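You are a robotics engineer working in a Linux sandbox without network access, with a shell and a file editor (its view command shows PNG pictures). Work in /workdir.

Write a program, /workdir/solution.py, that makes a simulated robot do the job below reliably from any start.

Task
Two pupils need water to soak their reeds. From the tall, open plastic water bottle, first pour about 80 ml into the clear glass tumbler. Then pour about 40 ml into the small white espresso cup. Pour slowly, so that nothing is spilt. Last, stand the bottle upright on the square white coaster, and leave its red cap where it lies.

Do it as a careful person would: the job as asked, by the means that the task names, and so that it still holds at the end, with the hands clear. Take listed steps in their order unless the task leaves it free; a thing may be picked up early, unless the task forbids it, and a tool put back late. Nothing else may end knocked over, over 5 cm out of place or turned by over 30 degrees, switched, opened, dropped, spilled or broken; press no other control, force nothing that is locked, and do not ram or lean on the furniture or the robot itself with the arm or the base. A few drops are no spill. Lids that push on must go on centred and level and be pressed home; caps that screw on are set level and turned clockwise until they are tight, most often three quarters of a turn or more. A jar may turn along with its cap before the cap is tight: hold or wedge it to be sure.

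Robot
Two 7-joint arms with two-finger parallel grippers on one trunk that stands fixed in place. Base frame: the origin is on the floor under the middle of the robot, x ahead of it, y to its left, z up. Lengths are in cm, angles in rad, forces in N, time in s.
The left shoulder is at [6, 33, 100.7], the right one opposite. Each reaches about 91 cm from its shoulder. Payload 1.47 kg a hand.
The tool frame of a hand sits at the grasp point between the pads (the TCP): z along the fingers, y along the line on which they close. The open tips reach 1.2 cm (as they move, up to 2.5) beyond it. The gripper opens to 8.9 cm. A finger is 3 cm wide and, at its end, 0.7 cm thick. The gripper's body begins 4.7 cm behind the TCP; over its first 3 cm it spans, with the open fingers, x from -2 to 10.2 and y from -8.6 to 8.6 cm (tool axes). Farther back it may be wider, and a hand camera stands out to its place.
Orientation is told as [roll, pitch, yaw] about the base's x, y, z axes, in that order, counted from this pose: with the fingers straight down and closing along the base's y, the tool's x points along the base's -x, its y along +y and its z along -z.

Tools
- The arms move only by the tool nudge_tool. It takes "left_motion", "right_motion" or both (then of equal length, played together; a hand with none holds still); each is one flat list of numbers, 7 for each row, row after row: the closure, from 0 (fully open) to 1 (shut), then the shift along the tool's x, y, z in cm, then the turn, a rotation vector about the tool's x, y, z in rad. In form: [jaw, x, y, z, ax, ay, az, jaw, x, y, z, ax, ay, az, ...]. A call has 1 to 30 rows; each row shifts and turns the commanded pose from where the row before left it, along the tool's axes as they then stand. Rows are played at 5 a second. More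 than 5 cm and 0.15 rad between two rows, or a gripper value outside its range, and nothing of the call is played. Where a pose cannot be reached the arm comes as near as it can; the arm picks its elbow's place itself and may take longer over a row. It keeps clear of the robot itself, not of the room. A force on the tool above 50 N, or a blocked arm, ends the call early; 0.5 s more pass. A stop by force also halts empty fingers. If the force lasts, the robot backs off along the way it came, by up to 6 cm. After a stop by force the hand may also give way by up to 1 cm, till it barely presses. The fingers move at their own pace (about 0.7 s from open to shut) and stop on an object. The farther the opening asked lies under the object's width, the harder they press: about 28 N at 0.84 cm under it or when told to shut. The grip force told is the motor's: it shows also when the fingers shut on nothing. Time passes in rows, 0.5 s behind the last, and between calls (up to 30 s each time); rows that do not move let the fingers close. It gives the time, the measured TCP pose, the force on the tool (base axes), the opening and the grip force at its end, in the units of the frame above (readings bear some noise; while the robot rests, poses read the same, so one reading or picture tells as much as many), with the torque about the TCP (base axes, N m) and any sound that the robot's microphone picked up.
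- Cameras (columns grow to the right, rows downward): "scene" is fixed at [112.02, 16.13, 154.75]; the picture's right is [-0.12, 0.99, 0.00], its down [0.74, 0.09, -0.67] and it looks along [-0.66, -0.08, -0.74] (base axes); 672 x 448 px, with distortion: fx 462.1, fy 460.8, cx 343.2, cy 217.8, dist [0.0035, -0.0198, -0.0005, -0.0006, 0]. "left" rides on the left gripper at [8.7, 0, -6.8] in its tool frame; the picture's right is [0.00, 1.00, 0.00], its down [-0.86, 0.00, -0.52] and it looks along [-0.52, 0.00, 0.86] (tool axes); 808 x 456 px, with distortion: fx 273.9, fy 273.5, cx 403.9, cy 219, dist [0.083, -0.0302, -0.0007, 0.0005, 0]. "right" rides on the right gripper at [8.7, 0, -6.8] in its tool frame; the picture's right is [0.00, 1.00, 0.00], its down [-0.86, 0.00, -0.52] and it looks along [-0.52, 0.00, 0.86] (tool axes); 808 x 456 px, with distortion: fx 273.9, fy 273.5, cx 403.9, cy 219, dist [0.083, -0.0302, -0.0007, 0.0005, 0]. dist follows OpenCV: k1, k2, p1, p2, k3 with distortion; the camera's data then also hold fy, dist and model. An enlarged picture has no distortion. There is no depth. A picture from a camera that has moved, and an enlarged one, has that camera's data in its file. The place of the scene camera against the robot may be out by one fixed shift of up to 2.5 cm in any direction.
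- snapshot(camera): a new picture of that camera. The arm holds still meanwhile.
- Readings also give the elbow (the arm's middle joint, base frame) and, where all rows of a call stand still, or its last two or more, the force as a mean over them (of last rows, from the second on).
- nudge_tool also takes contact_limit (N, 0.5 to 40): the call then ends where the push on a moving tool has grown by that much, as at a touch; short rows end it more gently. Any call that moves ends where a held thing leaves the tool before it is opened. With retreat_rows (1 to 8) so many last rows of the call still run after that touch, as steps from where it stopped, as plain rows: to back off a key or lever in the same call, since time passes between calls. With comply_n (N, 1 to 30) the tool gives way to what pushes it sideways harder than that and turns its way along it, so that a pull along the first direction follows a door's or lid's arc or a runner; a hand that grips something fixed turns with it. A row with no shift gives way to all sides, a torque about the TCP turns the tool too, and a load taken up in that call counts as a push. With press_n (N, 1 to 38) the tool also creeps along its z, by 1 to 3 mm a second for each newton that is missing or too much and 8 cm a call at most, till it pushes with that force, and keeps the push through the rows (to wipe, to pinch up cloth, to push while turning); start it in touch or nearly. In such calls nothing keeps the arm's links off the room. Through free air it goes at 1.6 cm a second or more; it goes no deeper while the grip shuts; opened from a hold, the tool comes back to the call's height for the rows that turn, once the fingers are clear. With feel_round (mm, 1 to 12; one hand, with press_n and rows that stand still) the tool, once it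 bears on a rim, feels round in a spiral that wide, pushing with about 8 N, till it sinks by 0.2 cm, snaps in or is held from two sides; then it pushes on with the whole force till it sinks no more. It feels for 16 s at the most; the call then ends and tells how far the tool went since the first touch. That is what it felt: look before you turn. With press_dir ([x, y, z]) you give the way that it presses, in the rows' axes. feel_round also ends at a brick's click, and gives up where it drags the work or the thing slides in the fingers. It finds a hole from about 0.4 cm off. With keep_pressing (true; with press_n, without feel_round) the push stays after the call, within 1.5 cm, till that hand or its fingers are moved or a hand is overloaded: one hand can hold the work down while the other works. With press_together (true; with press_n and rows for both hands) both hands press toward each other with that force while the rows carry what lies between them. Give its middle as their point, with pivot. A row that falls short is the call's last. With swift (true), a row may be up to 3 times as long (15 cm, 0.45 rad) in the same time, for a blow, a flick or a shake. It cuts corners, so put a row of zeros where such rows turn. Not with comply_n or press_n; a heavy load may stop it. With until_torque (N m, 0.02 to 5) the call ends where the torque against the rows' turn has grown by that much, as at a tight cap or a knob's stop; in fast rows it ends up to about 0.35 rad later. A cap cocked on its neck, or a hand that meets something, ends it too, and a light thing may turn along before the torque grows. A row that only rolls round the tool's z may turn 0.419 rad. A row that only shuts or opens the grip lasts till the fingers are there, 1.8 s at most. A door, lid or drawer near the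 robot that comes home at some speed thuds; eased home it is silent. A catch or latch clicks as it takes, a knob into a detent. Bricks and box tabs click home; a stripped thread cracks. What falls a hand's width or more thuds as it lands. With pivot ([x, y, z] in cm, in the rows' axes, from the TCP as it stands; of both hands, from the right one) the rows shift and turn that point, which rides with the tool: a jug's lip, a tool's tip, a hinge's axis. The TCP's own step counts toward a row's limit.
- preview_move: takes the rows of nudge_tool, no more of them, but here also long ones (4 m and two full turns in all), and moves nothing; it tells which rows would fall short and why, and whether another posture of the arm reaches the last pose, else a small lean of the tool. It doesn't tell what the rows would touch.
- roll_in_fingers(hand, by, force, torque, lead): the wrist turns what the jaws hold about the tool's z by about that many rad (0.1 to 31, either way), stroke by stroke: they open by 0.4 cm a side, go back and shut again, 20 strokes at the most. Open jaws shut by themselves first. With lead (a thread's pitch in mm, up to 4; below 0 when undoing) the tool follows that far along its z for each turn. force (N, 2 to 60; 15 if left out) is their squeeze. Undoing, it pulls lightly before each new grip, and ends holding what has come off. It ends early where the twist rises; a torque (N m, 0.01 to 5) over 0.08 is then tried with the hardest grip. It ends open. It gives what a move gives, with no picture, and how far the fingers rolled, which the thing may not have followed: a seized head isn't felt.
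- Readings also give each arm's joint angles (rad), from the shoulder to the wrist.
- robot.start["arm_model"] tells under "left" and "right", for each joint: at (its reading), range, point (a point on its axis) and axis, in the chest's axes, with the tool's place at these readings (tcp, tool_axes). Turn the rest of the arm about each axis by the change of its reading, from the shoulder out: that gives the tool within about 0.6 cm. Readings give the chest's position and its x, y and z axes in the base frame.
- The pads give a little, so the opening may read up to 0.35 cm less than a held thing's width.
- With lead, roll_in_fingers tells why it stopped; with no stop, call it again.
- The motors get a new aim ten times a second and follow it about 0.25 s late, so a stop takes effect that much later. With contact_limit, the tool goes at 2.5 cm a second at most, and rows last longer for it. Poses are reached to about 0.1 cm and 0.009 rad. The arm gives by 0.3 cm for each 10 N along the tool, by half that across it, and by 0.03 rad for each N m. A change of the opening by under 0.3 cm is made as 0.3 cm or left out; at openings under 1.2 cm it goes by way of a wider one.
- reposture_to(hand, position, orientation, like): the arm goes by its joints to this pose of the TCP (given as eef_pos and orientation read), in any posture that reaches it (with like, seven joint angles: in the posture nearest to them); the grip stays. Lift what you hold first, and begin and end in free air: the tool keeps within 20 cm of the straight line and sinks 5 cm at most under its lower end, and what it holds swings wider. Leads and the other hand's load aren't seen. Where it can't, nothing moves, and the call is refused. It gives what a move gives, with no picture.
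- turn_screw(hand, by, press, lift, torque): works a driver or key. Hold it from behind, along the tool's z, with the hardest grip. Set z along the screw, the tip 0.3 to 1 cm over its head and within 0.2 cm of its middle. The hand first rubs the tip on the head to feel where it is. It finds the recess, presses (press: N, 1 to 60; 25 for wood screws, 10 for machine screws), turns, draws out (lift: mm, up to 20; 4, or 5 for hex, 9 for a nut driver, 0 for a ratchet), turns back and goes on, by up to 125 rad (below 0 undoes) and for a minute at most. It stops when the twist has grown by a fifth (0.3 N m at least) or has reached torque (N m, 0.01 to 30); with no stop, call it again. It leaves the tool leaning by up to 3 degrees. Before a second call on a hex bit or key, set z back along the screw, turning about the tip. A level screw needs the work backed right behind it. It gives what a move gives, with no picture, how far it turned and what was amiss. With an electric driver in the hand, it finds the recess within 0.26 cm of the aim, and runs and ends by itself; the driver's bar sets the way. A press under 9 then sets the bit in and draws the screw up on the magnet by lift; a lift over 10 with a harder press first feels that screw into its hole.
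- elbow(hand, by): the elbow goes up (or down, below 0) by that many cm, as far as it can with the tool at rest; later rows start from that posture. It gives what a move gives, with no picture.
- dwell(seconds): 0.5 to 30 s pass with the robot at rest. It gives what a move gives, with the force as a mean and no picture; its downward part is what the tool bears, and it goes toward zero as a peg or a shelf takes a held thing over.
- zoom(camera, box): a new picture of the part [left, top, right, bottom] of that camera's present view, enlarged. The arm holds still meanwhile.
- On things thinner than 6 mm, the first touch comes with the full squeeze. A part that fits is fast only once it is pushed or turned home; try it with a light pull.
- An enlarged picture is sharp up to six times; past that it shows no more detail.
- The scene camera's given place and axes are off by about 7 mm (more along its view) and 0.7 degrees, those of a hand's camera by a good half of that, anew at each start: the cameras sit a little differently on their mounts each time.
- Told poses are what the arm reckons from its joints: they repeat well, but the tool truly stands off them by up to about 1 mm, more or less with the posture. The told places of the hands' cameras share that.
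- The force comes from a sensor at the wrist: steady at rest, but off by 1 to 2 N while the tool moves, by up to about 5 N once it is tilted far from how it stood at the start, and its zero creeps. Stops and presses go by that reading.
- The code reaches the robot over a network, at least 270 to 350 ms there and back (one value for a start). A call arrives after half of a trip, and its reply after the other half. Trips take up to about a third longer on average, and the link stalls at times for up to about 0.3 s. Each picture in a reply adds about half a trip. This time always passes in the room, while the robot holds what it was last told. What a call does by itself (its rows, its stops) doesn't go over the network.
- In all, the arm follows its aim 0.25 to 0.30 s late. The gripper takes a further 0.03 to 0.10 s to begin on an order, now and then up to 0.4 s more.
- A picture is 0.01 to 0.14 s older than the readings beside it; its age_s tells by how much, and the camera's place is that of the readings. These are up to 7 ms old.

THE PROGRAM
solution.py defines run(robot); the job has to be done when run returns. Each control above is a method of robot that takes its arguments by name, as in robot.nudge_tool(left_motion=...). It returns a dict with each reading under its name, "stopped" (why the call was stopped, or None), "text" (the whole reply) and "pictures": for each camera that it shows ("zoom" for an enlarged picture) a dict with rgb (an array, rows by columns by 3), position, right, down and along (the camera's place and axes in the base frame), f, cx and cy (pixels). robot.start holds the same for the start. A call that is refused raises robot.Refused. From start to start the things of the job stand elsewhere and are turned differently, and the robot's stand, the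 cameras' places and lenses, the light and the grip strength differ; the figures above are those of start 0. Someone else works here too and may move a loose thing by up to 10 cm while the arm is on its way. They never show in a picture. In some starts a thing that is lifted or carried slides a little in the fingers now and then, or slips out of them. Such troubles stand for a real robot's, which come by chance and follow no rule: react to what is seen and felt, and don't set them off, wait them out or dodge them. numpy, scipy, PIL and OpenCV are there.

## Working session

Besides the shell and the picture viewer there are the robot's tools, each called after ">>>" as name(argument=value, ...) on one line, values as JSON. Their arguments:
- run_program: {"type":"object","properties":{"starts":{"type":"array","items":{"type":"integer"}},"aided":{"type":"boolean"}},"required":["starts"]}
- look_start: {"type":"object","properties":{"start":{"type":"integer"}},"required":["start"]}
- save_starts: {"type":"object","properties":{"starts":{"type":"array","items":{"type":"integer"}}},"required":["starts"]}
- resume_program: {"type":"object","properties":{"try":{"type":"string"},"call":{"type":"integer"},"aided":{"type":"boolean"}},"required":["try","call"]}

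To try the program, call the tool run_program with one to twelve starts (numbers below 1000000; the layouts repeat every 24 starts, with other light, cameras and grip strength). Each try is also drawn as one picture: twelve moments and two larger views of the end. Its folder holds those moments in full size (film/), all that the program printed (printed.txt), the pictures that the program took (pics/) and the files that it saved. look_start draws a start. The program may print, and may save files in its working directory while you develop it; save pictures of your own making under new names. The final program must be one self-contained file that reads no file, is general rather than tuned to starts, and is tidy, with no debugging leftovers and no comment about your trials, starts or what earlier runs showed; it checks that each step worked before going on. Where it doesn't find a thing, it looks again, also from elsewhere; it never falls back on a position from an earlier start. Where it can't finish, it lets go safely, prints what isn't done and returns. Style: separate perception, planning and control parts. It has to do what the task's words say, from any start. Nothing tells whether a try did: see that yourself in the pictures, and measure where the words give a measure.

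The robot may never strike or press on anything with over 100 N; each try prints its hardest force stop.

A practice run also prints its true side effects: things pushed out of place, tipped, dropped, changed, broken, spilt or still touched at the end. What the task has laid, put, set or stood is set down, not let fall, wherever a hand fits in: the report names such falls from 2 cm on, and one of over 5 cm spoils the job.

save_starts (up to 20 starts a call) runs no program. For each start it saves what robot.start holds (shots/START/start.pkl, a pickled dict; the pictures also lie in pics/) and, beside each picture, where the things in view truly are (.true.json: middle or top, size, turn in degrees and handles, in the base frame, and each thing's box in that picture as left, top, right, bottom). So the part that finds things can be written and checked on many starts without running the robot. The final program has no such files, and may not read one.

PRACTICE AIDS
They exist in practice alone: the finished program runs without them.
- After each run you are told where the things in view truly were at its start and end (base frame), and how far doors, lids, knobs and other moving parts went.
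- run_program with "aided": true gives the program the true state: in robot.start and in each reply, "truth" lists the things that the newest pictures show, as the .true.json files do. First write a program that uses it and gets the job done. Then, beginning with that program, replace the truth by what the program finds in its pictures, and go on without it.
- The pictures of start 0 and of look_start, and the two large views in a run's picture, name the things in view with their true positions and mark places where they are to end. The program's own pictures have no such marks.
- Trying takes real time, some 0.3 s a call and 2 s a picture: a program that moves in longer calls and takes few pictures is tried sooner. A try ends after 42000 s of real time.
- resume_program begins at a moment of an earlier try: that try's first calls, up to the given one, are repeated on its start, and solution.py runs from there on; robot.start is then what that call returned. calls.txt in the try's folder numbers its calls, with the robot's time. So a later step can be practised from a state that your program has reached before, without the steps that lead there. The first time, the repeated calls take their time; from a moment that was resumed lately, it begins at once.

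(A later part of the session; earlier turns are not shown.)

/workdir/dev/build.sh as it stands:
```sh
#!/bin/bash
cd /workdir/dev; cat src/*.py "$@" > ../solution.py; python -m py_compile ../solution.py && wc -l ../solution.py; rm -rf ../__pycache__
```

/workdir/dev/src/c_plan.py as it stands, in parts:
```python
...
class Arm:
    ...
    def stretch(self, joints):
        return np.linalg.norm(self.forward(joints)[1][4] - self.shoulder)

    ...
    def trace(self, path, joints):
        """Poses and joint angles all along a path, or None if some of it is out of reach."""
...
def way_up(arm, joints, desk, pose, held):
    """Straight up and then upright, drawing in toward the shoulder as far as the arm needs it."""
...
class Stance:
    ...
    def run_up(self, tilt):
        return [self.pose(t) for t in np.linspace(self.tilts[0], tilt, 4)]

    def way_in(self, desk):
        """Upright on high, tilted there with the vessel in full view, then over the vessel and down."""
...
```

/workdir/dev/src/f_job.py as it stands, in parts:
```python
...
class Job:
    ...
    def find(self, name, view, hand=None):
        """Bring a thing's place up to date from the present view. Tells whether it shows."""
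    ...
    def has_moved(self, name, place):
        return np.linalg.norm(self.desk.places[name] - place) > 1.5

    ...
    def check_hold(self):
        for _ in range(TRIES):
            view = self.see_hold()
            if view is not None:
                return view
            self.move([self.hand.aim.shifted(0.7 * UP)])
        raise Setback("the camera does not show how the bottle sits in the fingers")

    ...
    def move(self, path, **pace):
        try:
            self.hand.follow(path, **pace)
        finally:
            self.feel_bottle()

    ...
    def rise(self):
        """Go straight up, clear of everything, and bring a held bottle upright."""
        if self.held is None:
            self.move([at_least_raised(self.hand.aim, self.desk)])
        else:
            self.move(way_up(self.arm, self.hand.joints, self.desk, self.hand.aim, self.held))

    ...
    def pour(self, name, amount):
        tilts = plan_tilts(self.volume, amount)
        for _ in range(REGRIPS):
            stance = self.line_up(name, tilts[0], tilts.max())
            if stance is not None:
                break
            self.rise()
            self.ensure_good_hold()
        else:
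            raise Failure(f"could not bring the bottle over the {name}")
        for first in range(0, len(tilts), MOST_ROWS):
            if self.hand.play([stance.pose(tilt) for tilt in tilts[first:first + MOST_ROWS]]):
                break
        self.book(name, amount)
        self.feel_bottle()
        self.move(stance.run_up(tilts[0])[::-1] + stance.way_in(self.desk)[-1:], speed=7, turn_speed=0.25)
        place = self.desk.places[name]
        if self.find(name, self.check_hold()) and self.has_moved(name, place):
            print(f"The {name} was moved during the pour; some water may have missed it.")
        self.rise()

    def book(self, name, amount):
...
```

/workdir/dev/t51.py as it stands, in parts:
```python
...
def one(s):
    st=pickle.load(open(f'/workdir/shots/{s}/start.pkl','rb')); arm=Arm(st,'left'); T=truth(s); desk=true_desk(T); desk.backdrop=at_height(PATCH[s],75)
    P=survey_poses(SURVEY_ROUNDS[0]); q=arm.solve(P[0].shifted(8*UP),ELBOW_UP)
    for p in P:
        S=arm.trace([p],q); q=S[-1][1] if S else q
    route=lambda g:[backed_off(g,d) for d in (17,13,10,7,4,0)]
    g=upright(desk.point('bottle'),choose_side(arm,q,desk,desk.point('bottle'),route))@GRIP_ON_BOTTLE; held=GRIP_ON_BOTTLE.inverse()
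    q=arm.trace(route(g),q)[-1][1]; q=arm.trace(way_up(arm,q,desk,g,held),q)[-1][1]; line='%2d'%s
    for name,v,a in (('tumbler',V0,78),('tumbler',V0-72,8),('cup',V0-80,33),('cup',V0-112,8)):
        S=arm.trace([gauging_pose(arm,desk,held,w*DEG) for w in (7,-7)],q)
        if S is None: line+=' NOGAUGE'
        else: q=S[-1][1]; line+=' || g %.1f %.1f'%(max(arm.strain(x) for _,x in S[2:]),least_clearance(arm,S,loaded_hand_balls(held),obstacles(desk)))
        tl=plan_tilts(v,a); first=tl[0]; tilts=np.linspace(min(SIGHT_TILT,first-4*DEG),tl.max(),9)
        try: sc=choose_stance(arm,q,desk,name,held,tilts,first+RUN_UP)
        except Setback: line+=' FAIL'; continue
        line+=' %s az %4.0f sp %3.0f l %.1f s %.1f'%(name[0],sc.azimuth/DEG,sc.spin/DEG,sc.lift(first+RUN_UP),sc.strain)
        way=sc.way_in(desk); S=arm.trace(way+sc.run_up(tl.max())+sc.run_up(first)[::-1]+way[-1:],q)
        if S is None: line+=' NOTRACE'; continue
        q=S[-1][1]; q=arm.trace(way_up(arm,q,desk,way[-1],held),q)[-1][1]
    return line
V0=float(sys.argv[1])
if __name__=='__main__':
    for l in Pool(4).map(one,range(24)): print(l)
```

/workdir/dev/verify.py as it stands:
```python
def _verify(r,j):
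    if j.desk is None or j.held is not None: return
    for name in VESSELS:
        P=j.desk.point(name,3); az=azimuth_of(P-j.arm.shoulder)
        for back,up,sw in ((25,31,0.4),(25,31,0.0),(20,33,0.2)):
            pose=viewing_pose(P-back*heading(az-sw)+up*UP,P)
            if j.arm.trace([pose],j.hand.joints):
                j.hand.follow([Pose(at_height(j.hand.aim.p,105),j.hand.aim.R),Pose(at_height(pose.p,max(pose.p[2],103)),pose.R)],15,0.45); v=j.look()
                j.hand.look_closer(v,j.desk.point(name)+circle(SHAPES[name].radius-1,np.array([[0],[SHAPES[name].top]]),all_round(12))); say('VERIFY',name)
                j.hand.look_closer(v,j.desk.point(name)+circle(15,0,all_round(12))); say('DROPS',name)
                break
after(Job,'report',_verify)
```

```bash
cd /workdir/dev && python - <<'EOF'
s=open('t51.py').read()
s=s.replace("q=S[-1][1]; q=arm.trace(way_up(arm,q,desk,way[-1],held),q)[-1][1]","""q=S[-1][1]; S=arm.trace(way_up(arm,q,desk,way[-1],held),q)
        if S is None: line+=' NOUP %s %.1f'%(q,arm.stretch(q)); break
        q=S[-1][1]""").replace("Pool(4).map","Pool(2).imap").replace("    return line\n","    return line+' '+str(q)\n")
open('t51.py','w').write(s)
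EOF
time python t51.py 215; python t51.py 285
```

```text
 0 || g 0.0 9.8 t az  -67 sp  62 l 1.2 s 0.0 || g 0.0 7.3 t az  -67 sp  62 l 1.0 s 0.0 || g 0.0 7.3 c az -100 sp  50 l 1.3 s 0.0 || g 0.0 9.8 c az -100 sp  50 l 1.2 s 0.0 [-2.1 -0.7  1.9  2.2 -0.5 -0.8  0.9]
 1 || g 0.0 6.5 t az -102 sp  50 l 1.2 s 0.0 || g 0.0 7.3 t az  -90 sp  62 l 1.0 s 0.0 || g 1.0 7.3 c az  -69 sp  62 l 1.4 s 0.0 || g 1.0 7.3 c az  -69 sp  62 l 1.2 s 0.0 [-0.3  0.7  0.5  1.4 -2.7  0.2  2.4]
 2 || g 0.0 7.6 t az -104 sp  62 l 1.3 s 0.3 || g 0.0 7.3 t az  -79 sp  62 l 1.2 s 0.0 || g 0.0 7.3 c az  -68 sp  62 l 1.4 s 0.0 || g 0.0 7.6 c az  -68 sp  62 l 1.2 s 0.0 [ 0.4  0.7 -0.6  1.7 -0.4 -0.6  0.7]
 3 || g 0.0 8.1 t az  -95 sp  50 l 1.2 s 0.0 || g 0.0 7.3 t az  -82 sp  62 l 1.0 s 0.0 || g 1.0 7.3 c az  -86 sp  62 l 1.4 s 0.0 || g 0.6 9.9 c az  -86 sp  62 l 1.2 s 0.0 [-1.2  0.5  1.4  2.1 -2.7  0.4  2.3]
 4 || g 0.0 8.2 t az  -81 sp  62 l 1.2 s 0.0 || g 0.0 7.3 t az  -69 sp  62 l 1.0 s 0.0 || g 0.0 7.3 c az  -88 sp  62 l 1.4 s 0.0 || g 0.0 7.7 c az  -75 sp  62 l 1.2 s 0.0 [ 0.6  0.7 -0.7  1.8 -0.4 -0.6  0.7]
 5 || g 0.0 7.9 t az  -98 sp  62 l 1.2 s 0.0 || g 0.1 7.3 t az  -86 sp  62 l 1.0 s 0.0 NOGAUGE c az   76 sp -62 l 4.3 s 0.4 || g 0.0 7.3 c az  -69 sp  68 l 3.7 s 0.1 [ 0.3  0.9 -0.5  1.3 -0.5 -0.4  0.8]
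 6 || g 0.0 9.9 t az  -66 sp  62 l 1.2 s 0.0 || g 0.0 7.3 t az -103 sp  62 l 1.3 s 0.0 || g 0.0 7.3 c az  -78 sp  62 l 1.4 s 0.0 || g 0.0 8.1 c az  -91 sp  62 l 1.2 s 0.0 [-2.5 -1.   1.9  1.6 -0.6 -0.7  1.4]
 7 || g 0.0 9.0 t az  -64 sp  50 l 1.2 s 0.0 || g 0.0 7.4 t az -102 sp  62 l 1.2 s 0.0 || g 1.0 7.3 c az  -64 sp  62 l 1.4 s 0.0 || g 1.0 10.6 c az  -64 sp  62 l 1.2 s 0.0 [-0.4  0.7  0.5  1.3 -2.7  0.1  2.4]
 8 || g 0.0 5.5 t az  -77 sp  62 l 1.2 s 0.0 || g 0.0 7.2 t az -102 sp  62 l 1.1 s 0.0 || g 0.0 7.2 c az  -66 sp  62 l 1.4 s 0.0 || g 0.0 7.2 c az  -66 sp  62 l 1.2 s 0.0 [ 0.3  0.6 -0.4  1.8 -0.2 -0.6  0.4]
 9 || g 0.0 6.8 t az  -76 sp  62 l 1.6 s 0.0 || g 0.0 7.4 t az  -76 sp  62 l 1.1 s 0.0 || g 0.0 7.4 c az  -81 sp  62 l 1.4 s 0.0 || g 0.0 10.9 c az  -68 sp  62 l 1.2 s 0.0 [ 0.2  0.6 -0.2  1.7 -0.1 -0.5  0.2]
10 || g 0.0 5.9 t az  -91 sp  62 l 1.2 s 0.0 || g 0.0 7.3 t az -104 sp  62 l 1.1 s 0.0 || g 0.0 7.3 c az  -68 sp  62 l 1.4 s 0.0 || g 0.0 8.8 c az  -68 sp  62 l 1.2 s 0.0 [ 0.5  0.8 -0.7  1.6 -0.5 -0.6  0.9]
11 || g 0.0 11.9 t az  -68 sp  62 l 1.2 s 0.0 || g 0.0 7.3 t az  -68 sp  62 l 1.0 s 0.0 || g 0.0 7.3 c az -100 sp  62 l 1.4 s 0.0 || g 0.0 8.0 c az -100 sp  62 l 1.2 s 0.0 [-2.2 -0.9  1.9  1.8 -0.6 -0.8  1.2]
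12 || g 0.0 9.9 t az  -68 sp  50 l 1.2 s 0.0 || g 0.0 7.3 t az -106 sp  62 l 1.1 s 0.0 || g 0.0 7.3 c az  -82 sp  62 l 1.4 s 0.0 || g 1.0 8.3 c az  -69 sp  62 l 1.2 s 0.0 [ 0.7  1.  -1.1  1.6 -0.6 -0.7  1.3]
13 || g 0.0 10.8 t az  -84 sp  62 l 1.2 s 0.0 || g 0.0 7.3 t az  -72 sp  62 l 1.0 s 0.0 || g 0.0 7.3 c az  -80 sp  50 l 1.3 s 0.0 || g 1.0 8.2 c az  -80 sp  62 l 1.2 s 0.0 [-0.1  0.7  0.5  1.4 -2.7  0.2  2.4]
14 || g 0.0 8.8 t az  -94 sp  50 l 1.2 s 0.0 || g 0.0 7.3 t az  -82 sp  62 l 1.0 s 0.0 || g 1.0 7.3 c az   74 sp -62 l 1.5 s 1.2 NOTRACE || g 1.0 13.0 c az   74 sp -62 l 1.4 s 1.2 NOTRACE [-1.2  0.5  1.6  2.2 -3.   0.3  2.5]
15 || g 0.0 6.8 t az  -69 sp  62 l 1.2 s 0.0 || g 0.0 6.8 t az -106 sp  62 l 1.1 s 0.0 NOUP [-2.4 -0.9  2.3  1.6 -0.9 -0.5  0.1] 53.2 [-2.4 -0.9  2.3  1.6 -0.9 -0.5  0.1]
16 || g 0.0 7.1 t az  -96 sp  50 l 1.2 s 0.0 || g 0.0 7.3 t az  -71 sp  62 l 1.0 s 0.0 || g 0.0 7.4 c az  -79 sp  62 l 1.4 s 0.0 || g 1.0 10.9 c az  -79 sp  62 l 1.2 s 0.0 [-0.8  0.3  0.9  2.  -2.9  0.3  2.8]
17 || g 0.0 8.5 t az -106 sp  62 l 1.2 s 0.4 || g 1.0 7.4 t az  -81 sp  62 l 1.4 s 0.0 || g 0.0 7.4 c az  -93 sp  62 l 1.4 s 0.0 || g 0.0 10.9 c az  -93 sp  62 l 1.2 s 0.0 [ 0.7  1.2 -1.4  1.5 -0.7 -0.8  1.7]
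18 || g 0.0 6.8 t az  -93 sp  50 l 1.2 s 0.0 || g 0.1 7.3 t az  -68 sp  62 l 1.0 s 0.0 NOGAUGE c az  -84 sp  62 l 1.4 s 0.0 NOGAUGE c az  -84 sp  62 l 1.2 s 0.0 [-0.9  0.3  1.   2.  -2.9  0.3  2.7]
19 || g 0.0 9.5 t az -101 sp  62 l 1.2 s 0.0 || g 0.0 7.3 t az -101 sp  62 l 1.1 s 0.0 || g 0.0 7.3 c az  -56 sp  62 l 1.4 s 0.0 || g 0.0 7.3 c az  -68 sp  62 l 1.2 s 0.0 [-2.7 -0.7  2.5  1.7 -0.4 -0.6  0.7]
20 || g 0.0 10.5 t az  -69 sp  68 l 2.0 s 0.5 || g 0.2 7.4 t az  -69 sp  62 l 1.0 s 0.7 || g 0.0 7.8 c az  -66 sp  62 l 1.4 s 0.0 || g 0.0 10.9 c az  -66 sp  62 l 1.2 s 0.0 [-2.7 -0.6  2.6  1.9 -0.3 -0.6  0.5]
21 || g 0.0 10.5 t az  -71 sp  62 l 1.2 s 0.0 || g 0.0 7.4 t az  -71 sp  62 l 1.0 s 0.0 || g 0.0 7.4 c az  -94 sp  62 l 1.4 s 0.0 || g 0.0 10.9 c az  -94 sp  62 l 1.2 s 0.0 [-2.3 -0.8  2.   1.9 -0.5 -0.8  1.1]
22 || g 0.0 11.0 t az  -85 sp  62 l 1.2 s 0.0 || g 0.0 7.3 t az  -85 sp  62 l 1.0 s 0.1 || g 0.0 7.3 c az  -91 sp  62 l 1.4 s 0.0 || g 0.0 8.2 c az  -91 sp  62 l 1.2 s 0.0 [ 0.9  1.  -1.2  1.7 -0.6 -0.8  1.3]
23 || g 0.0 12.0 t az  -94 sp  62 l 1.2 s 0.0 || g 0.0 7.3 t az  -94 sp  62 l 1.0 s 0.0 || g 0.0 7.3 c az   76 sp -50 l 1.3 s 0.7 || g 1.0 7.3 c az   89 sp -74 l 2.9 s 0.7 [-2.2 -1.2  1.9  1.3  2.4  0.4 -1.4]
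 0 || g 0.0 9.8 t az  -67 sp  62 l 1.3 s 0.0 || g 0.0 7.3 t az  -67 sp  62 l 1.2 s 0.0 || g 0.0 7.3 c az -100 sp  50 l 1.8 s 0.0 || g 0.0 9.8 c az -100 sp  50 l 1.5 s 0.0 [-2.1 -0.7  1.9  2.2 -0.5 -0.9  0.9]
 1 || g 0.0 6.5 t az -102 sp  62 l 1.4 s 0.0 || g 0.0 7.3 t az  -90 sp  62 l 1.2 s 0.0 || g 1.0 7.3 c az  -69 sp  62 l 1.8 s 0.0 || g 1.0 7.3 c az  -69 sp  62 l 1.6 s 0.0 [-0.3  0.7  0.5  1.4 -2.7  0.2  2.4]
 2 || g 0.0 7.6 t az   41 sp -62 l 1.3 s 0.0 || g 0.0 7.4 t az -104 sp  62 l 1.3 s 0.3 || g 0.6 7.3 c az  -68 sp  62 l 1.8 s 0.0 || g 1.0 7.6 c az  -68 sp  62 l 1.6 s 0.0 [ 0.7  0.9 -1.1  1.6 -0.6 -0.7  1.3]
 3 || g 0.0 8.1 t az  -95 sp  50 l 1.3 s 0.0 || g 0.0 7.3 t az  -82 sp  62 l 1.2 s 0.0 || g 1.0 7.3 c az  -86 sp  62 l 1.8 s 0.0 || g 0.6 9.9 c az  -86 sp  62 l 1.6 s 0.0 [-1.2  0.5  1.4  2.1 -2.7  0.4  2.3]
 4 || g 0.0 8.2 t az  -81 sp  62 l 1.3 s 0.0 || g 0.0 7.3 t az  -69 sp  62 l 1.2 s 0.0 || g 0.0 7.3 c az  -88 sp  62 l 1.8 s 0.0 || g 0.0 7.7 c az  -75 sp  62 l 1.6 s 0.0 [ 0.6  0.7 -0.7  1.8 -0.4 -0.6  0.7]
 5 || g 0.0 7.9 t az  -98 sp  62 l 1.3 s 0.0 || g 0.1 7.3 t az  -86 sp  62 l 1.2 s 0.0 NOGAUGE c az   76 sp -62 l 4.7 s 0.4 || g 0.0 7.3 c az  -69 sp  68 l 4.0 s 0.0 [ 0.3  0.9 -0.5  1.3 -0.5 -0.4  0.8]
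 6 || g 0.0 9.9 t az  -66 sp  62 l 1.3 s 0.0 || g 0.0 7.3 t az  -66 sp  50 l 1.2 s 0.0 || g 0.0 7.3 c az  -78 sp  62 l 1.8 s 0.0 || g 0.0 8.1 c az  -91 sp  62 l 1.6 s 0.0 [-2.5 -1.   1.9  1.6 -0.6 -0.7  1.4]
 7 || g 0.0 9.0 t az   43 sp -62 l 1.3 s 0.0 || g 0.0 7.4 t az  -64 sp  50 l 1.2 s 0.0 || g 0.0 7.4 c az  -89 sp  50 l 1.8 s 0.0 || g 0.0 10.1 c az  -64 sp  62 l 1.6 s 0.0 [-0.8  1.   1.2  1.5 -2.5  0.4  1.6]
 8 || g 0.0 5.5 t az  -65 sp  50 l 1.3 s 0.0 || g 0.0 7.2 t az  -65 sp  50 l 1.2 s 0.0 || g 0.0 7.2 c az  -79 sp  62 l 1.8 s 0.0 || g 0.0 7.2 c az  -79 sp  62 l 1.6 s 0.0 [ 0.5  0.8 -0.8  1.7 -0.5 -0.6  0.9]
 9 || g 0.0 6.8 t az   44 sp -62 l 1.3 s 0.0 || g 0.0 7.4 t az  -89 sp  62 l 1.6 s 0.1 || g 1.0 7.6 c az  -68 sp  62 l 1.8 s 0.0 || g 1.0 10.9 c az  -68 sp  62 l 1.6 s 0.0 [-0.4  0.6  0.5  1.4 -2.7  0.2  2.4]
10 || g 0.0 5.9 t az  -79 sp  50 l 1.3 s 0.0 NOGAUGE t az  -79 sp  62 l 1.2 s 0.0 NOGAUGE c az  -56 sp  62 l 1.8 s 0.0 NOGAUGE c az  -56 sp  62 l 1.6 s 0.0 [-0.4  0.7  0.6  1.4 -2.7  0.2  2.4]
11 || g 0.0 11.9 t az  -68 sp  62 l 1.3 s 0.0 || g 0.0 7.3 t az  -68 sp  62 l 1.2 s 0.0 || g 0.0 7.3 c az -100 sp  62 l 1.8 s 0.0 || g 0.0 8.0 c az -100 sp  62 l 1.6 s 0.0 [-2.2 -0.9  1.9  1.8 -0.6 -0.8  1.2]
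12 || g 0.0 9.9 t az  -68 sp  50 l 1.5 s 0.0 || g 0.0 7.3 t az  -68 sp  50 l 1.2 s 0.0 || g 0.0 7.3 c az  -94 sp  50 l 1.8 s 0.0 || g 0.0 8.1 c az  -69 sp  62 l 1.6 s 0.0 [ 0.4  0.7 -0.6  1.7 -0.4 -0.6  0.7]
13 || g 0.0 10.8 t az  -84 sp  62 l 1.3 s 0.0 || g 0.0 7.3 t az  -72 sp  62 l 1.2 s 0.0 || g 0.0 7.3 c az  -80 sp  50 l 1.8 s 0.0 || g 1.0 8.2 c az  -80 sp  62 l 1.6 s 0.0 [-0.1  0.7  0.5  1.4 -2.7  0.2  2.4]
14 || g 0.0 8.8 t az  -94 sp  50 l 1.3 s 0.0 || g 0.0 7.3 t az  -82 sp  62 l 1.2 s 0.0 || g 1.0 7.3 c az   74 sp -62 l 1.8 s 1.2 NOTRACE || g 1.0 13.0 c az   74 sp -62 l 1.6 s 1.2 NOTRACE [-1.2  0.5  1.6  2.2 -3.   0.3  2.5]
15 || g 0.0 6.8 t az   64 sp -50 l 1.3 s 0.0 || g 0.0 6.8 t az  -69 sp  50 l 1.2 s 0.0 || g 0.4 6.8 c az  -97 sp  50 l 1.8 s 0.0 || g 0.0 6.8 c az  -97 sp  50 l 1.5 s 0.0 [-2.  -1.1  1.7  1.7  2.5  0.6 -1.6]
16 || g 0.0 7.1 t az  -96 sp  50 l 1.3 s 0.0 || g 0.0 7.3 t az  -71 sp  62 l 1.2 s 0.0 || g 0.0 7.4 c az  -79 sp  62 l 1.8 s 0.0 || g 1.0 10.9 c az  -79 sp  62 l 1.6 s 0.0 [-0.8  0.3  0.9  2.  -2.9  0.3  2.8]
17 || g 0.0 8.5 t az -106 sp  62 l 1.5 s 0.4 || g 0.0 7.3 t az   64 sp -62 l 1.2 s 0.0 || g 0.0 7.4 c az  -93 sp  62 l 1.8 s 0.0 || g 0.0 10.9 c az  -93 sp  62 l 1.6 s 0.0 [ 0.6  0.9 -1.1  1.6 -0.6 -0.7  1.2]
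18 || g 0.0 6.8 t az  -93 sp  62 l 1.3 s 0.0 NOGAUGE t az  -68 sp  62 l 1.2 s 0.0 NOGAUGE c az  -84 sp  62 l 1.8 s 0.0 NOGAUGE c az  -84 sp  62 l 1.6 s 0.0 [-0.9  0.3  1.   2.  -2.9  0.3  2.7]
19 || g 0.0 9.5 t az  -88 sp  62 l 1.3 s 0.0 || g 0.0 7.3 t az -101 sp  62 l 1.2 s 0.0 || g 0.0 7.3 c az  -56 sp  62 l 1.8 s 0.0 || g 0.0 7.3 c az  -68 sp  62 l 1.6 s 0.0 [-2.7 -0.7  2.5  1.7 -0.4 -0.6  0.7]
20 || g 0.0 10.5 t az  -56 sp  62 l 1.8 s 0.9 || g 0.4 7.4 t az  -69 sp  62 l 1.2 s 0.6 || g 0.0 7.4 c az  -66 sp  62 l 1.8 s 0.0 || g 0.0 10.9 c az  -66 sp  62 l 1.6 s 0.0 [-2.9 -0.6  2.8  1.9 -0.2 -0.6  0.3]
21 || g 0.0 10.5 t az  -71 sp  62 l 1.5 s 0.0 || g 0.0 7.4 t az  -71 sp  62 l 1.2 s 0.0 || g 0.0 7.4 c az  -94 sp  62 l 1.8 s 0.0 || g 0.0 10.9 c az  -94 sp  62 l 1.6 s 0.0 [-2.3 -0.8  2.   1.9 -0.5 -0.8  1.1]
22 || g 0.0 11.0 t az  -85 sp  62 l 1.3 s 0.0 || g 0.0 7.3 t az  -85 sp  62 l 1.2 s 0.1 || g 0.0 7.3 c az -104 sp  62 l 1.9 s 0.0 || g 0.0 7.6 c az  -91 sp  62 l 1.6 s 0.0 [ 0.9  0.9 -1.1  1.7 -0.6 -0.7  1.1]
23 || g 0.0 12.0 t az  -94 sp  62 l 1.3 s 0.0 || g 0.0 7.3 t az  -94 sp  62 l 1.2 s 0.0 || g 0.0 7.3 c az   76 sp -50 l 1.8 s 0.5 || g 1.0 7.3 c az   89 sp -74 l 3.0 s 0.7 [-2.2 -1.2  1.9  1.3  2.4  0.4 -1.4]
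real	1m45.125s
user	3m26.210s
sys	0m0.121s
```

```bash
cd /workdir/dev && python - <<'EOF'
def sub(f,a,b):
    s=open(f).read(); assert s.count(a)==1,(f,a,s.count(a)); open(f,'w').write(s.replace(a,b))
sub('src/f_job.py','''        self.move(stance.run_up(tilts[0])[::-1] + stance.way_in(self.desk)[-1:], speed=7, turn_speed=0.25)
        place = self.desk.places[name]
        if self.find(name, self.check_hold()) and self.has_moved(name, place):
            print(f"The {name} was moved during the pour; some water may have missed it.")
        self.rise()
''','''        self.withdraw(name, stance, tilts[0])

    def withdraw(self, name, stance, tilt):
        """Go back the way that the hand came, so that the arm returns to its easy posture."""
        low, *way_out = stance.way_in(self.desk)[::-1]
        self.move([*stance.run_up(tilt)[::-1], low], speed=7, turn_speed=0.25)
        place = self.desk.places[name]
        if self.find(name, self.check_hold()) and self.has_moved(name, place):
            print(f"The {name} was moved during the pour; some water may have missed it.")
        self.move(way_out)
''')
s=open('t51.py').read()
s=s.replace("way_up(arm,q,desk,way[-1],held),q)\n","way[::-1],q)\n")
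open('t51.py','w').write(s)
EOF
python t51.py 215; python t51.py 285
```

```text
 0 || g 0.0 9.8 t az  -67 sp  62 l 1.2 s 0.0 || g 0.0 8.6 t az  -67 sp  62 l 1.0 s 0.0 || g 0.0 8.6 c az -100 sp  50 l 1.3 s 0.0 || g 0.0 9.8 c az -100 sp  50 l 1.2 s 0.0 [-3.  -0.9  2.4  1.3 -1.2 -1.4  1.1]
 1 || g 0.0 6.5 t az -102 sp  50 l 1.2 s 0.0 || g 0.0 7.3 t az -102 sp  62 l 1.0 s 0.0 || g 0.0 7.4 c az  -94 sp  50 l 1.3 s 0.0 || g 0.0 7.3 c az  -82 sp  62 l 1.2 s 0.0 [-0.5  0.7  0.4  1.7 -0.8 -0.5  0.3]
 2 || g 0.0 7.6 t az -104 sp  62 l 1.3 s 0.3 || g 0.0 7.5 t az  -91 sp  62 l 1.1 s 0.0 || g 0.0 7.6 c az  -93 sp  50 l 1.3 s 0.0 || g 0.0 7.6 c az  -93 sp  50 l 1.2 s 0.0 [-0.8  1.6  1.7  1.2 -0.9  0.6 -0.8]
 3 || g 0.0 8.1 t az  -95 sp  50 l 1.2 s 0.0 || g 0.0 7.3 t az  -95 sp  62 l 1.0 s 0.0 || g 0.0 7.7 c az  -99 sp  50 l 1.3 s 0.0 || g 0.0 9.3 c az  -99 sp  62 l 1.2 s 0.0 [-0.9  0.5  0.7  2.  -1.4 -0.7  0.6]
 4 || g 0.0 8.2 t az  -81 sp  62 l 1.2 s 0.0 || g 0.0 8.2 t az  -81 sp  62 l 1.0 s 0.0 || g 0.0 8.2 c az  -88 sp  62 l 1.4 s 0.0 || g 0.0 8.2 c az  -88 sp  62 l 1.2 s 0.0 [-0.7  0.8  1.   1.9 -0.4 -0.4 -0.3]
 5 || g 0.0 7.9 t az  -98 sp  62 l 1.2 s 0.0 || g 0.0 7.4 t az  -98 sp  62 l 1.0 s 0.0 || g 0.0 7.4 c az  -81 sp  62 l 1.4 s 0.1 || g 0.0 7.3 c az  -81 sp  62 l 1.2 s 0.3 [-0.6  0.9  0.8  1.6 -0.6 -0.3 -0.1]
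 6 || g 0.0 9.9 t az  -66 sp  62 l 1.2 s 0.0 || g 0.0 8.4 t az -103 sp  62 l 1.3 s 0.0 || g 0.0 7.5 c az  -66 sp  62 l 1.4 s 0.0 || g 0.0 9.4 c az  -66 sp  62 l 1.2 s 0.0 [-2.6 -0.5  2.3  2.1 -0.4 -0.8  0.6]
 7 || g 0.0 9.0 t az  -64 sp  50 l 1.2 s 0.0 || g 0.0 8.2 t az -102 sp  62 l 1.2 s 0.0 || g 0.0 8.0 c az  -89 sp  50 l 1.3 s 0.0 || g 0.0 10.5 c az  -89 sp  50 l 1.2 s 0.0 [-0.8  1.5  1.6  1.1 -0.7  0.5 -0.9]
 8 || g 0.0 5.5 t az  -77 sp  62 l 1.2 s 0.0 || g 0.0 7.2 t az -102 sp  62 l 1.1 s 0.0 || g 0.0 7.2 c az  -79 sp  62 l 1.4 s 0.0 || g 0.0 7.2 c az  -79 sp  62 l 1.2 s 0.0 [-0.8  0.7  0.7  1.9 -0.6 -0.5  0. ]
 9 || g 0.0 6.8 t az  -76 sp  62 l 1.6 s 0.0 || g 0.0 8.7 t az  -76 sp  62 l 1.1 s 0.0 || g 0.0 8.7 c az  -81 sp  62 l 1.4 s 0.0 || g 0.0 11.5 c az  -81 sp  62 l 1.2 s 0.0 [-0.6  0.7  0.6  1.8 -0.7 -0.5  0.1]
10 || g 0.0 5.9 t az  -91 sp  62 l 1.2 s 0.0 || g 0.0 8.4 t az -104 sp  62 l 1.1 s 0.0 || g 0.0 8.0 c az  -81 sp  62 l 1.4 s 0.0 || g 0.0 10.1 c az  -81 sp  62 l 1.2 s 0.0 [-0.5  0.7  0.5  1.7 -0.8 -0.5  0.3]
11 || g 0.0 11.9 t az  -68 sp  62 l 1.2 s 0.0 || g 0.0 8.5 t az  -68 sp  62 l 1.0 s 0.1 || g 0.0 8.5 c az -100 sp  62 l 1.4 s 0.0 || g 0.0 10.6 c az -100 sp  62 l 1.2 s 0.0 [-2.8 -0.8  2.4  1.6 -1.  -1.2  1.1]
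12 || g 0.0 9.9 t az  -68 sp  50 l 1.2 s 0.0 || g 0.0 7.7 t az -106 sp  62 l 1.1 s 0.0 || g 0.0 7.5 c az  -94 sp  50 l 1.3 s 0.0 || g 0.0 8.3 c az  -94 sp  50 l 1.2 s 0.0 [-0.8  1.3  1.4  1.2 -0.3  0.4 -1.1]
13 || g 0.0 10.8 t az  -84 sp  62 l 1.2 s 0.0 || g 0.0 8.1 t az  -84 sp  62 l 1.0 s 0.0 || g 0.0 8.1 c az  -80 sp  50 l 1.3 s 0.0 || g 0.0 8.1 c az  -80 sp  50 l 1.2 s 0.0 [-0.6  0.9  1.1  1.7  0.1 -0.3 -0.9]
14 || g 0.0 8.8 t az  -94 sp  50 l 1.2 s 0.0 || g 0.0 7.3 t az  -94 sp  62 l 1.0 s 0.0 || g 0.0 7.7 c az   61 sp -68 l 4.6 s 0.5 || g 0.0 8.3 c az   74 sp -74 l 3.1 s 1.0 [ 0.3  0.8  0.3  1.4  1.  -0.7 -1. ]
15 || g 0.0 6.8 t az  -69 sp  62 l 1.2 s 0.0 || g 0.0 6.8 t az -106 sp  62 l 1.1 s 0.0 || g 0.0 6.8 c az  -97 sp  62 l 1.4 s 0.0 || g 0.3 6.8 c az  -97 sp  62 l 1.2 s 0.0 [-3.  -0.8  2.5  1.5 -1.1 -1.1  1.1]
16 || g 0.0 7.1 t az  -96 sp  50 l 1.2 s 0.0 || g 0.0 7.5 t az  -83 sp  62 l 1.0 s 0.0 || g 0.0 8.6 c az  -92 sp  50 l 1.3 s 0.0 || g 0.0 10.9 c az  -92 sp  50 l 1.2 s 0.0 [-0.6  0.9  0.2  1.2 -1.8 -1.   1.2]
17 || g 0.0 8.5 t az -106 sp  62 l 1.2 s 0.4 || g 0.0 8.2 t az  -94 sp  62 l 1.1 s 0.0 || g 0.0 8.5 c az  -93 sp  62 l 1.4 s 0.0 || g 0.0 11.2 c az  -93 sp  62 l 1.2 s 0.0 [-0.7  0.9  0.6  1.3 -1.8 -0.6  1.1]
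18 || g 0.0 6.8 t az  -93 sp  50 l 1.2 s 0.0 || g 0.0 7.3 t az  -93 sp  50 l 1.0 s 0.0 || g 0.0 7.3 c az  -96 sp  50 l 1.3 s 0.0 || g 0.0 9.4 c az  -96 sp  50 l 1.2 s 0.0 [-0.6  0.8  0.4  1.3 -1.9 -0.9  1.1]
19 || g 0.0 9.5 t az -101 sp  62 l 1.2 s 0.0 || g 0.0 7.4 t az -101 sp  62 l 1.1 s 0.0 || g 0.0 7.4 c az  -68 sp  62 l 1.4 s 0.0 || g 0.0 7.6 c az  -68 sp  62 l 1.2 s 0.0 [-2.5 -0.7  2.2  1.9 -0.5 -0.8  0.9]
20 || g 0.0 10.5 t az  -69 sp  68 l 2.0 s 0.5 || g 0.0 9.1 t az  -69 sp  68 l 1.6 s 0.5 || g 0.0 9.1 c az  -91 sp  62 l 1.4 s 0.0 || g 0.0 11.3 c az  -91 sp  62 l 1.2 s 0.0 NOUP [-2.6 -1.2  1.9  1.4 -1.  -0.7  0.7] 56.8 [-2.6 -1.2  1.9  1.4 -1.  -0.7  0.7]
21 || g 0.0 10.5 t az  -71 sp  62 l 1.2 s 0.0 || g 0.0 8.7 t az  -71 sp  62 l 1.0 s 0.0 || g 0.0 8.7 c az  -94 sp  62 l 1.4 s 0.0 || g 0.0 11.2 c az  -94 sp  62 l 1.2 s 0.0 [-3.  -0.8  2.4  1.6 -1.1 -1.2  1. ]
22 || g 0.0 11.0 t az  -85 sp  62 l 1.2 s 0.0 || g 0.0 7.8 t az  -85 sp  62 l 1.0 s 0.0 || g 0.0 7.8 c az  -91 sp  50 l 1.3 s 0.0 || g 0.0 8.4 c az  -91 sp  50 l 1.2 s 0.0 [-0.8  1.1  1.3  1.7 -0.3 -0.1 -0.9]
23 || g 0.0 12.0 t az  -94 sp  62 l 1.2 s 0.0 || g 0.1 7.3 t az  -94 sp  62 l 1.0 s 0.0 || g 0.3 7.3 c az   76 sp -50 l 1.3 s 0.0 || g 0.0 10.2 c az   76 sp -50 l 1.2 s 0.0 [-2.1 -1.6  1.4  1.1  0.9  0.6  0.8]
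 0 || g 0.0 9.8 t az  -67 sp  62 l 1.3 s 0.0 || g 0.0 8.6 t az  -67 sp  62 l 1.2 s 0.0 || g 0.0 8.6 c az -100 sp  50 l 1.8 s 0.0 || g 0.0 9.8 c az -100 sp  50 l 1.5 s 0.0 [-3.  -0.9  2.4  1.3 -1.2 -1.4  1.1]
 1 || g 0.0 6.5 t az -102 sp  62 l 1.4 s 0.0 || g 0.0 7.4 t az -102 sp  50 l 1.2 s 0.0 || g 0.0 7.3 c az  -82 sp  62 l 1.8 s 0.0 || g 0.0 7.4 c az  -82 sp  62 l 1.6 s 0.0 [-0.6  0.7  0.6  1.7 -0.7 -0.5  0.2]
 2 || g 0.0 7.6 t az   41 sp -62 l 1.3 s 0.0 || g 0.0 7.6 t az -104 sp  62 l 1.3 s 0.3 || g 0.0 7.5 c az  -93 sp  50 l 1.8 s 0.0 || g 0.0 7.6 c az  -93 sp  50 l 1.5 s 0.0 [-0.8  1.6  1.7  1.2 -0.9  0.6 -0.8]
 3 || g 0.0 8.1 t az  -95 sp  50 l 1.3 s 0.0 || g 0.0 7.3 t az  -95 sp  62 l 1.2 s 0.0 || g 0.0 7.7 c az  -99 sp  50 l 1.8 s 0.0 || g 0.0 9.3 c az  -99 sp  62 l 1.6 s 0.0 [-0.9  0.5  0.7  2.  -1.4 -0.7  0.6]
 4 || g 0.0 8.2 t az  -81 sp  62 l 1.3 s 0.0 || g 0.0 8.2 t az  -81 sp  62 l 1.2 s 0.0 || g 0.0 8.2 c az  -88 sp  62 l 1.8 s 0.0 || g 0.0 8.2 c az  -88 sp  62 l 1.6 s 0.0 [-0.7  0.8  1.   1.9 -0.4 -0.4 -0.3]
 5 || g 0.0 7.9 t az  -98 sp  62 l 1.3 s 0.0 || g 0.0 7.4 t az  -98 sp  62 l 1.2 s 0.0 || g 0.0 7.4 c az  -81 sp  62 l 1.8 s 0.1 || g 0.0 7.3 c az  -81 sp  62 l 1.6 s 0.2 [-0.6  0.9  0.8  1.6 -0.6 -0.3 -0.1]
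 6 || g 0.0 9.9 t az  -66 sp  62 l 1.3 s 0.0 || g 0.0 8.4 t az  -66 sp  62 l 1.2 s 0.0 || g 0.0 8.4 c az  -66 sp  62 l 1.8 s 0.0 || g 0.0 9.4 c az  -78 sp  62 l 1.6 s 0.0 [-2.8 -0.7  2.3  1.8 -0.9 -1.   1. ]
 7 || g 0.0 9.0 t az   43 sp -62 l 1.3 s 0.0 || g 0.0 8.7 t az  -64 sp  50 l 1.2 s 0.0 || g 0.0 8.2 c az  -89 sp  50 l 1.8 s 0.0 || g 0.0 10.5 c az  -89 sp  50 l 1.5 s 0.0 [-0.8  1.4  1.5  1.1 -0.5  0.5 -1. ]
 8 || g 0.0 5.5 t az  -65 sp  50 l 1.3 s 0.0 || g 0.0 7.2 t az -127 sp  62 l 1.3 s 0.0 || g 0.0 7.2 c az  -79 sp  62 l 1.8 s 0.0 || g 0.0 7.2 c az  -79 sp  62 l 1.6 s 0.0 [-0.7  0.6  0.7  1.9 -0.7 -0.5  0.1]
 9 || g 0.0 6.8 t az   44 sp -62 l 1.3 s 0.0 || g 0.0 8.7 t az  -89 sp  62 l 1.6 s 0.1 || g 0.0 8.5 c az  -81 sp  62 l 1.8 s 0.0 || g 0.0 11.5 c az  -81 sp  62 l 1.6 s 0.0 [-0.2  0.6  0.1  1.7 -0.9 -0.6  0.6]
10 || g 0.0 5.9 t az  -79 sp  50 l 1.3 s 0.0 || g 0.0 8.0 t az  -91 sp  62 l 1.2 s 0.0 || g 0.0 8.4 c az  -81 sp  62 l 1.8 s 0.0 || g 0.0 10.1 c az  -81 sp  62 l 1.6 s 0.0 [-0.5  0.7  0.5  1.7 -0.8 -0.5  0.3]
11 || g 0.0 11.9 t az  -68 sp  62 l 1.3 s 0.0 || g 0.0 8.5 t az  -68 sp  62 l 1.2 s 0.1 || g 0.0 8.5 c az -100 sp  62 l 1.8 s 0.0 || g 0.0 10.6 c az -100 sp  62 l 1.6 s 0.0 [-2.8 -0.8  2.4  1.6 -1.  -1.2  1.1]
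12 || g 0.0 9.9 t az  -68 sp  50 l 1.5 s 0.0 || g 0.0 7.7 t az -118 sp  62 l 1.3 s 0.0 || g 0.0 7.3 c az  -94 sp  50 l 1.8 s 0.0 || g 0.0 8.3 c az  -94 sp  50 l 1.5 s 0.0 [-0.8  1.4  1.5  1.2 -0.5  0.4 -1. ]
13 || g 0.0 10.8 t az  -84 sp  62 l 1.3 s 0.0 || g 0.0 8.1 t az  -84 sp  62 l 1.2 s 0.0 || g 0.0 8.1 c az  -80 sp  50 l 1.8 s 0.0 || g 0.0 8.1 c az  -80 sp  50 l 1.5 s 0.0 [-0.6  0.9  1.1  1.7  0.1 -0.3 -0.9]
14 || g 0.0 8.8 t az  -94 sp  50 l 1.3 s 0.0 || g 0.0 7.3 t az  -94 sp  62 l 1.2 s 0.0 || g 0.0 7.7 c az   61 sp -68 l 5.0 s 0.4 || g 0.0 8.3 c az   74 sp -74 l 3.0 s 1.0 [ 0.3  0.8  0.3  1.4  1.  -0.7 -1. ]
15 || g 0.0 6.8 t az   64 sp -50 l 1.3 s 0.0 || g 0.0 6.8 t az -106 sp  62 l 1.6 s 0.0 || g 0.3 6.8 c az  -97 sp  62 l 1.8 s 0.0 || g 0.3 6.8 c az  -97 sp  62 l 1.6 s 0.0 [-3.  -0.8  2.5  1.5 -1.1 -1.1  1.1]
16 || g 0.0 7.1 t az  -96 sp  50 l 1.3 s 0.0 || g 0.0 7.5 t az  -83 sp  62 l 1.2 s 0.0 || g 0.0 8.6 c az  -92 sp  50 l 1.8 s 0.0 || g 0.0 10.9 c az  -92 sp  50 l 1.5 s 0.0 [-0.6  0.9  0.2  1.2 -1.8 -1.   1.2]
17 || g 0.0 8.5 t az -106 sp  62 l 1.5 s 0.4 || g 0.0 8.2 t az -106 sp  62 l 1.2 s 0.2 || g 0.0 8.2 c az  -93 sp  62 l 1.8 s 0.0 || g 0.0 11.2 c az  -93 sp  62 l 1.6 s 0.0 [-0.4  0.8  0.2  1.3 -1.5 -0.8  1. ]
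18 || g 0.0 6.8 t az  -93 sp  62 l 1.3 s 0.0 || g 0.0 8.0 t az  -93 sp  50 l 1.2 s 0.0 || g 0.0 7.3 c az  -96 sp  50 l 1.8 s 0.0 || g 0.0 9.4 c az  -96 sp  50 l 1.5 s 0.0 [-0.6  0.9  0.5  1.3 -1.9 -0.9  1.2]
19 || g 0.0 9.5 t az  -88 sp  62 l 1.3 s 0.0 || g 0.0 7.6 t az -101 sp  62 l 1.2 s 0.0 || g 0.2 7.4 c az  -68 sp  62 l 1.8 s 0.0 || g 0.0 7.6 c az  -68 sp  62 l 1.6 s 0.0 [-2.6 -0.6  2.4  1.9 -0.5 -0.7  0.7]
20 || g 0.0 10.5 t az  -56 sp  62 l 1.8 s 0.9 || g 0.0 8.7 t az  -56 sp  62 l 1.3 s 0.9 NOUP [-2.7 -1.1  2.6  0.9 -0.6  0.6  0.2] 62.7 [-2.7 -1.1  2.6  0.9 -0.6  0.6  0.2]
21 || g 0.0 10.5 t az  -71 sp  62 l 1.5 s 0.0 || g 0.0 8.7 t az  -71 sp  62 l 1.2 s 0.0 || g 0.0 8.7 c az  -94 sp  62 l 1.8 s 0.0 || g 0.0 11.2 c az  -94 sp  62 l 1.6 s 0.0 [-3.  -0.8  2.4  1.6 -1.1 -1.2  1. ]
22 || g 0.0 11.0 t az  -85 sp  62 l 1.3 s 0.0 || g 0.0 7.8 t az  -85 sp  62 l 1.2 s 0.0 || g 0.0 7.8 c az  -91 sp  50 l 1.8 s 0.0 || g 0.0 8.4 c az  -91 sp  50 l 1.5 s 0.0 [-0.8  1.1  1.3  1.7 -0.3 -0.1 -0.9]
23 || g 0.0 12.0 t az  -94 sp  62 l 1.3 s 0.0 || g 0.2 7.3 t az  -94 sp  62 l 1.2 s 0.0 || g 0.3 7.3 c az   76 sp -50 l 1.8 s 0.0 || g 0.0 10.2 c az   76 sp -50 l 1.5 s 0.0 [-2.1 -1.6  1.4  1.1  0.9  0.6  0.8]
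```

```bash
cd /workdir/dev && ./build.sh && awk 'length>110' ../solution.py; cp ../solution.py final_v3.py; ./build.sh logwrap.py verify.py
```

```text
1491 ../solution.py
1567 ../solution.py
```

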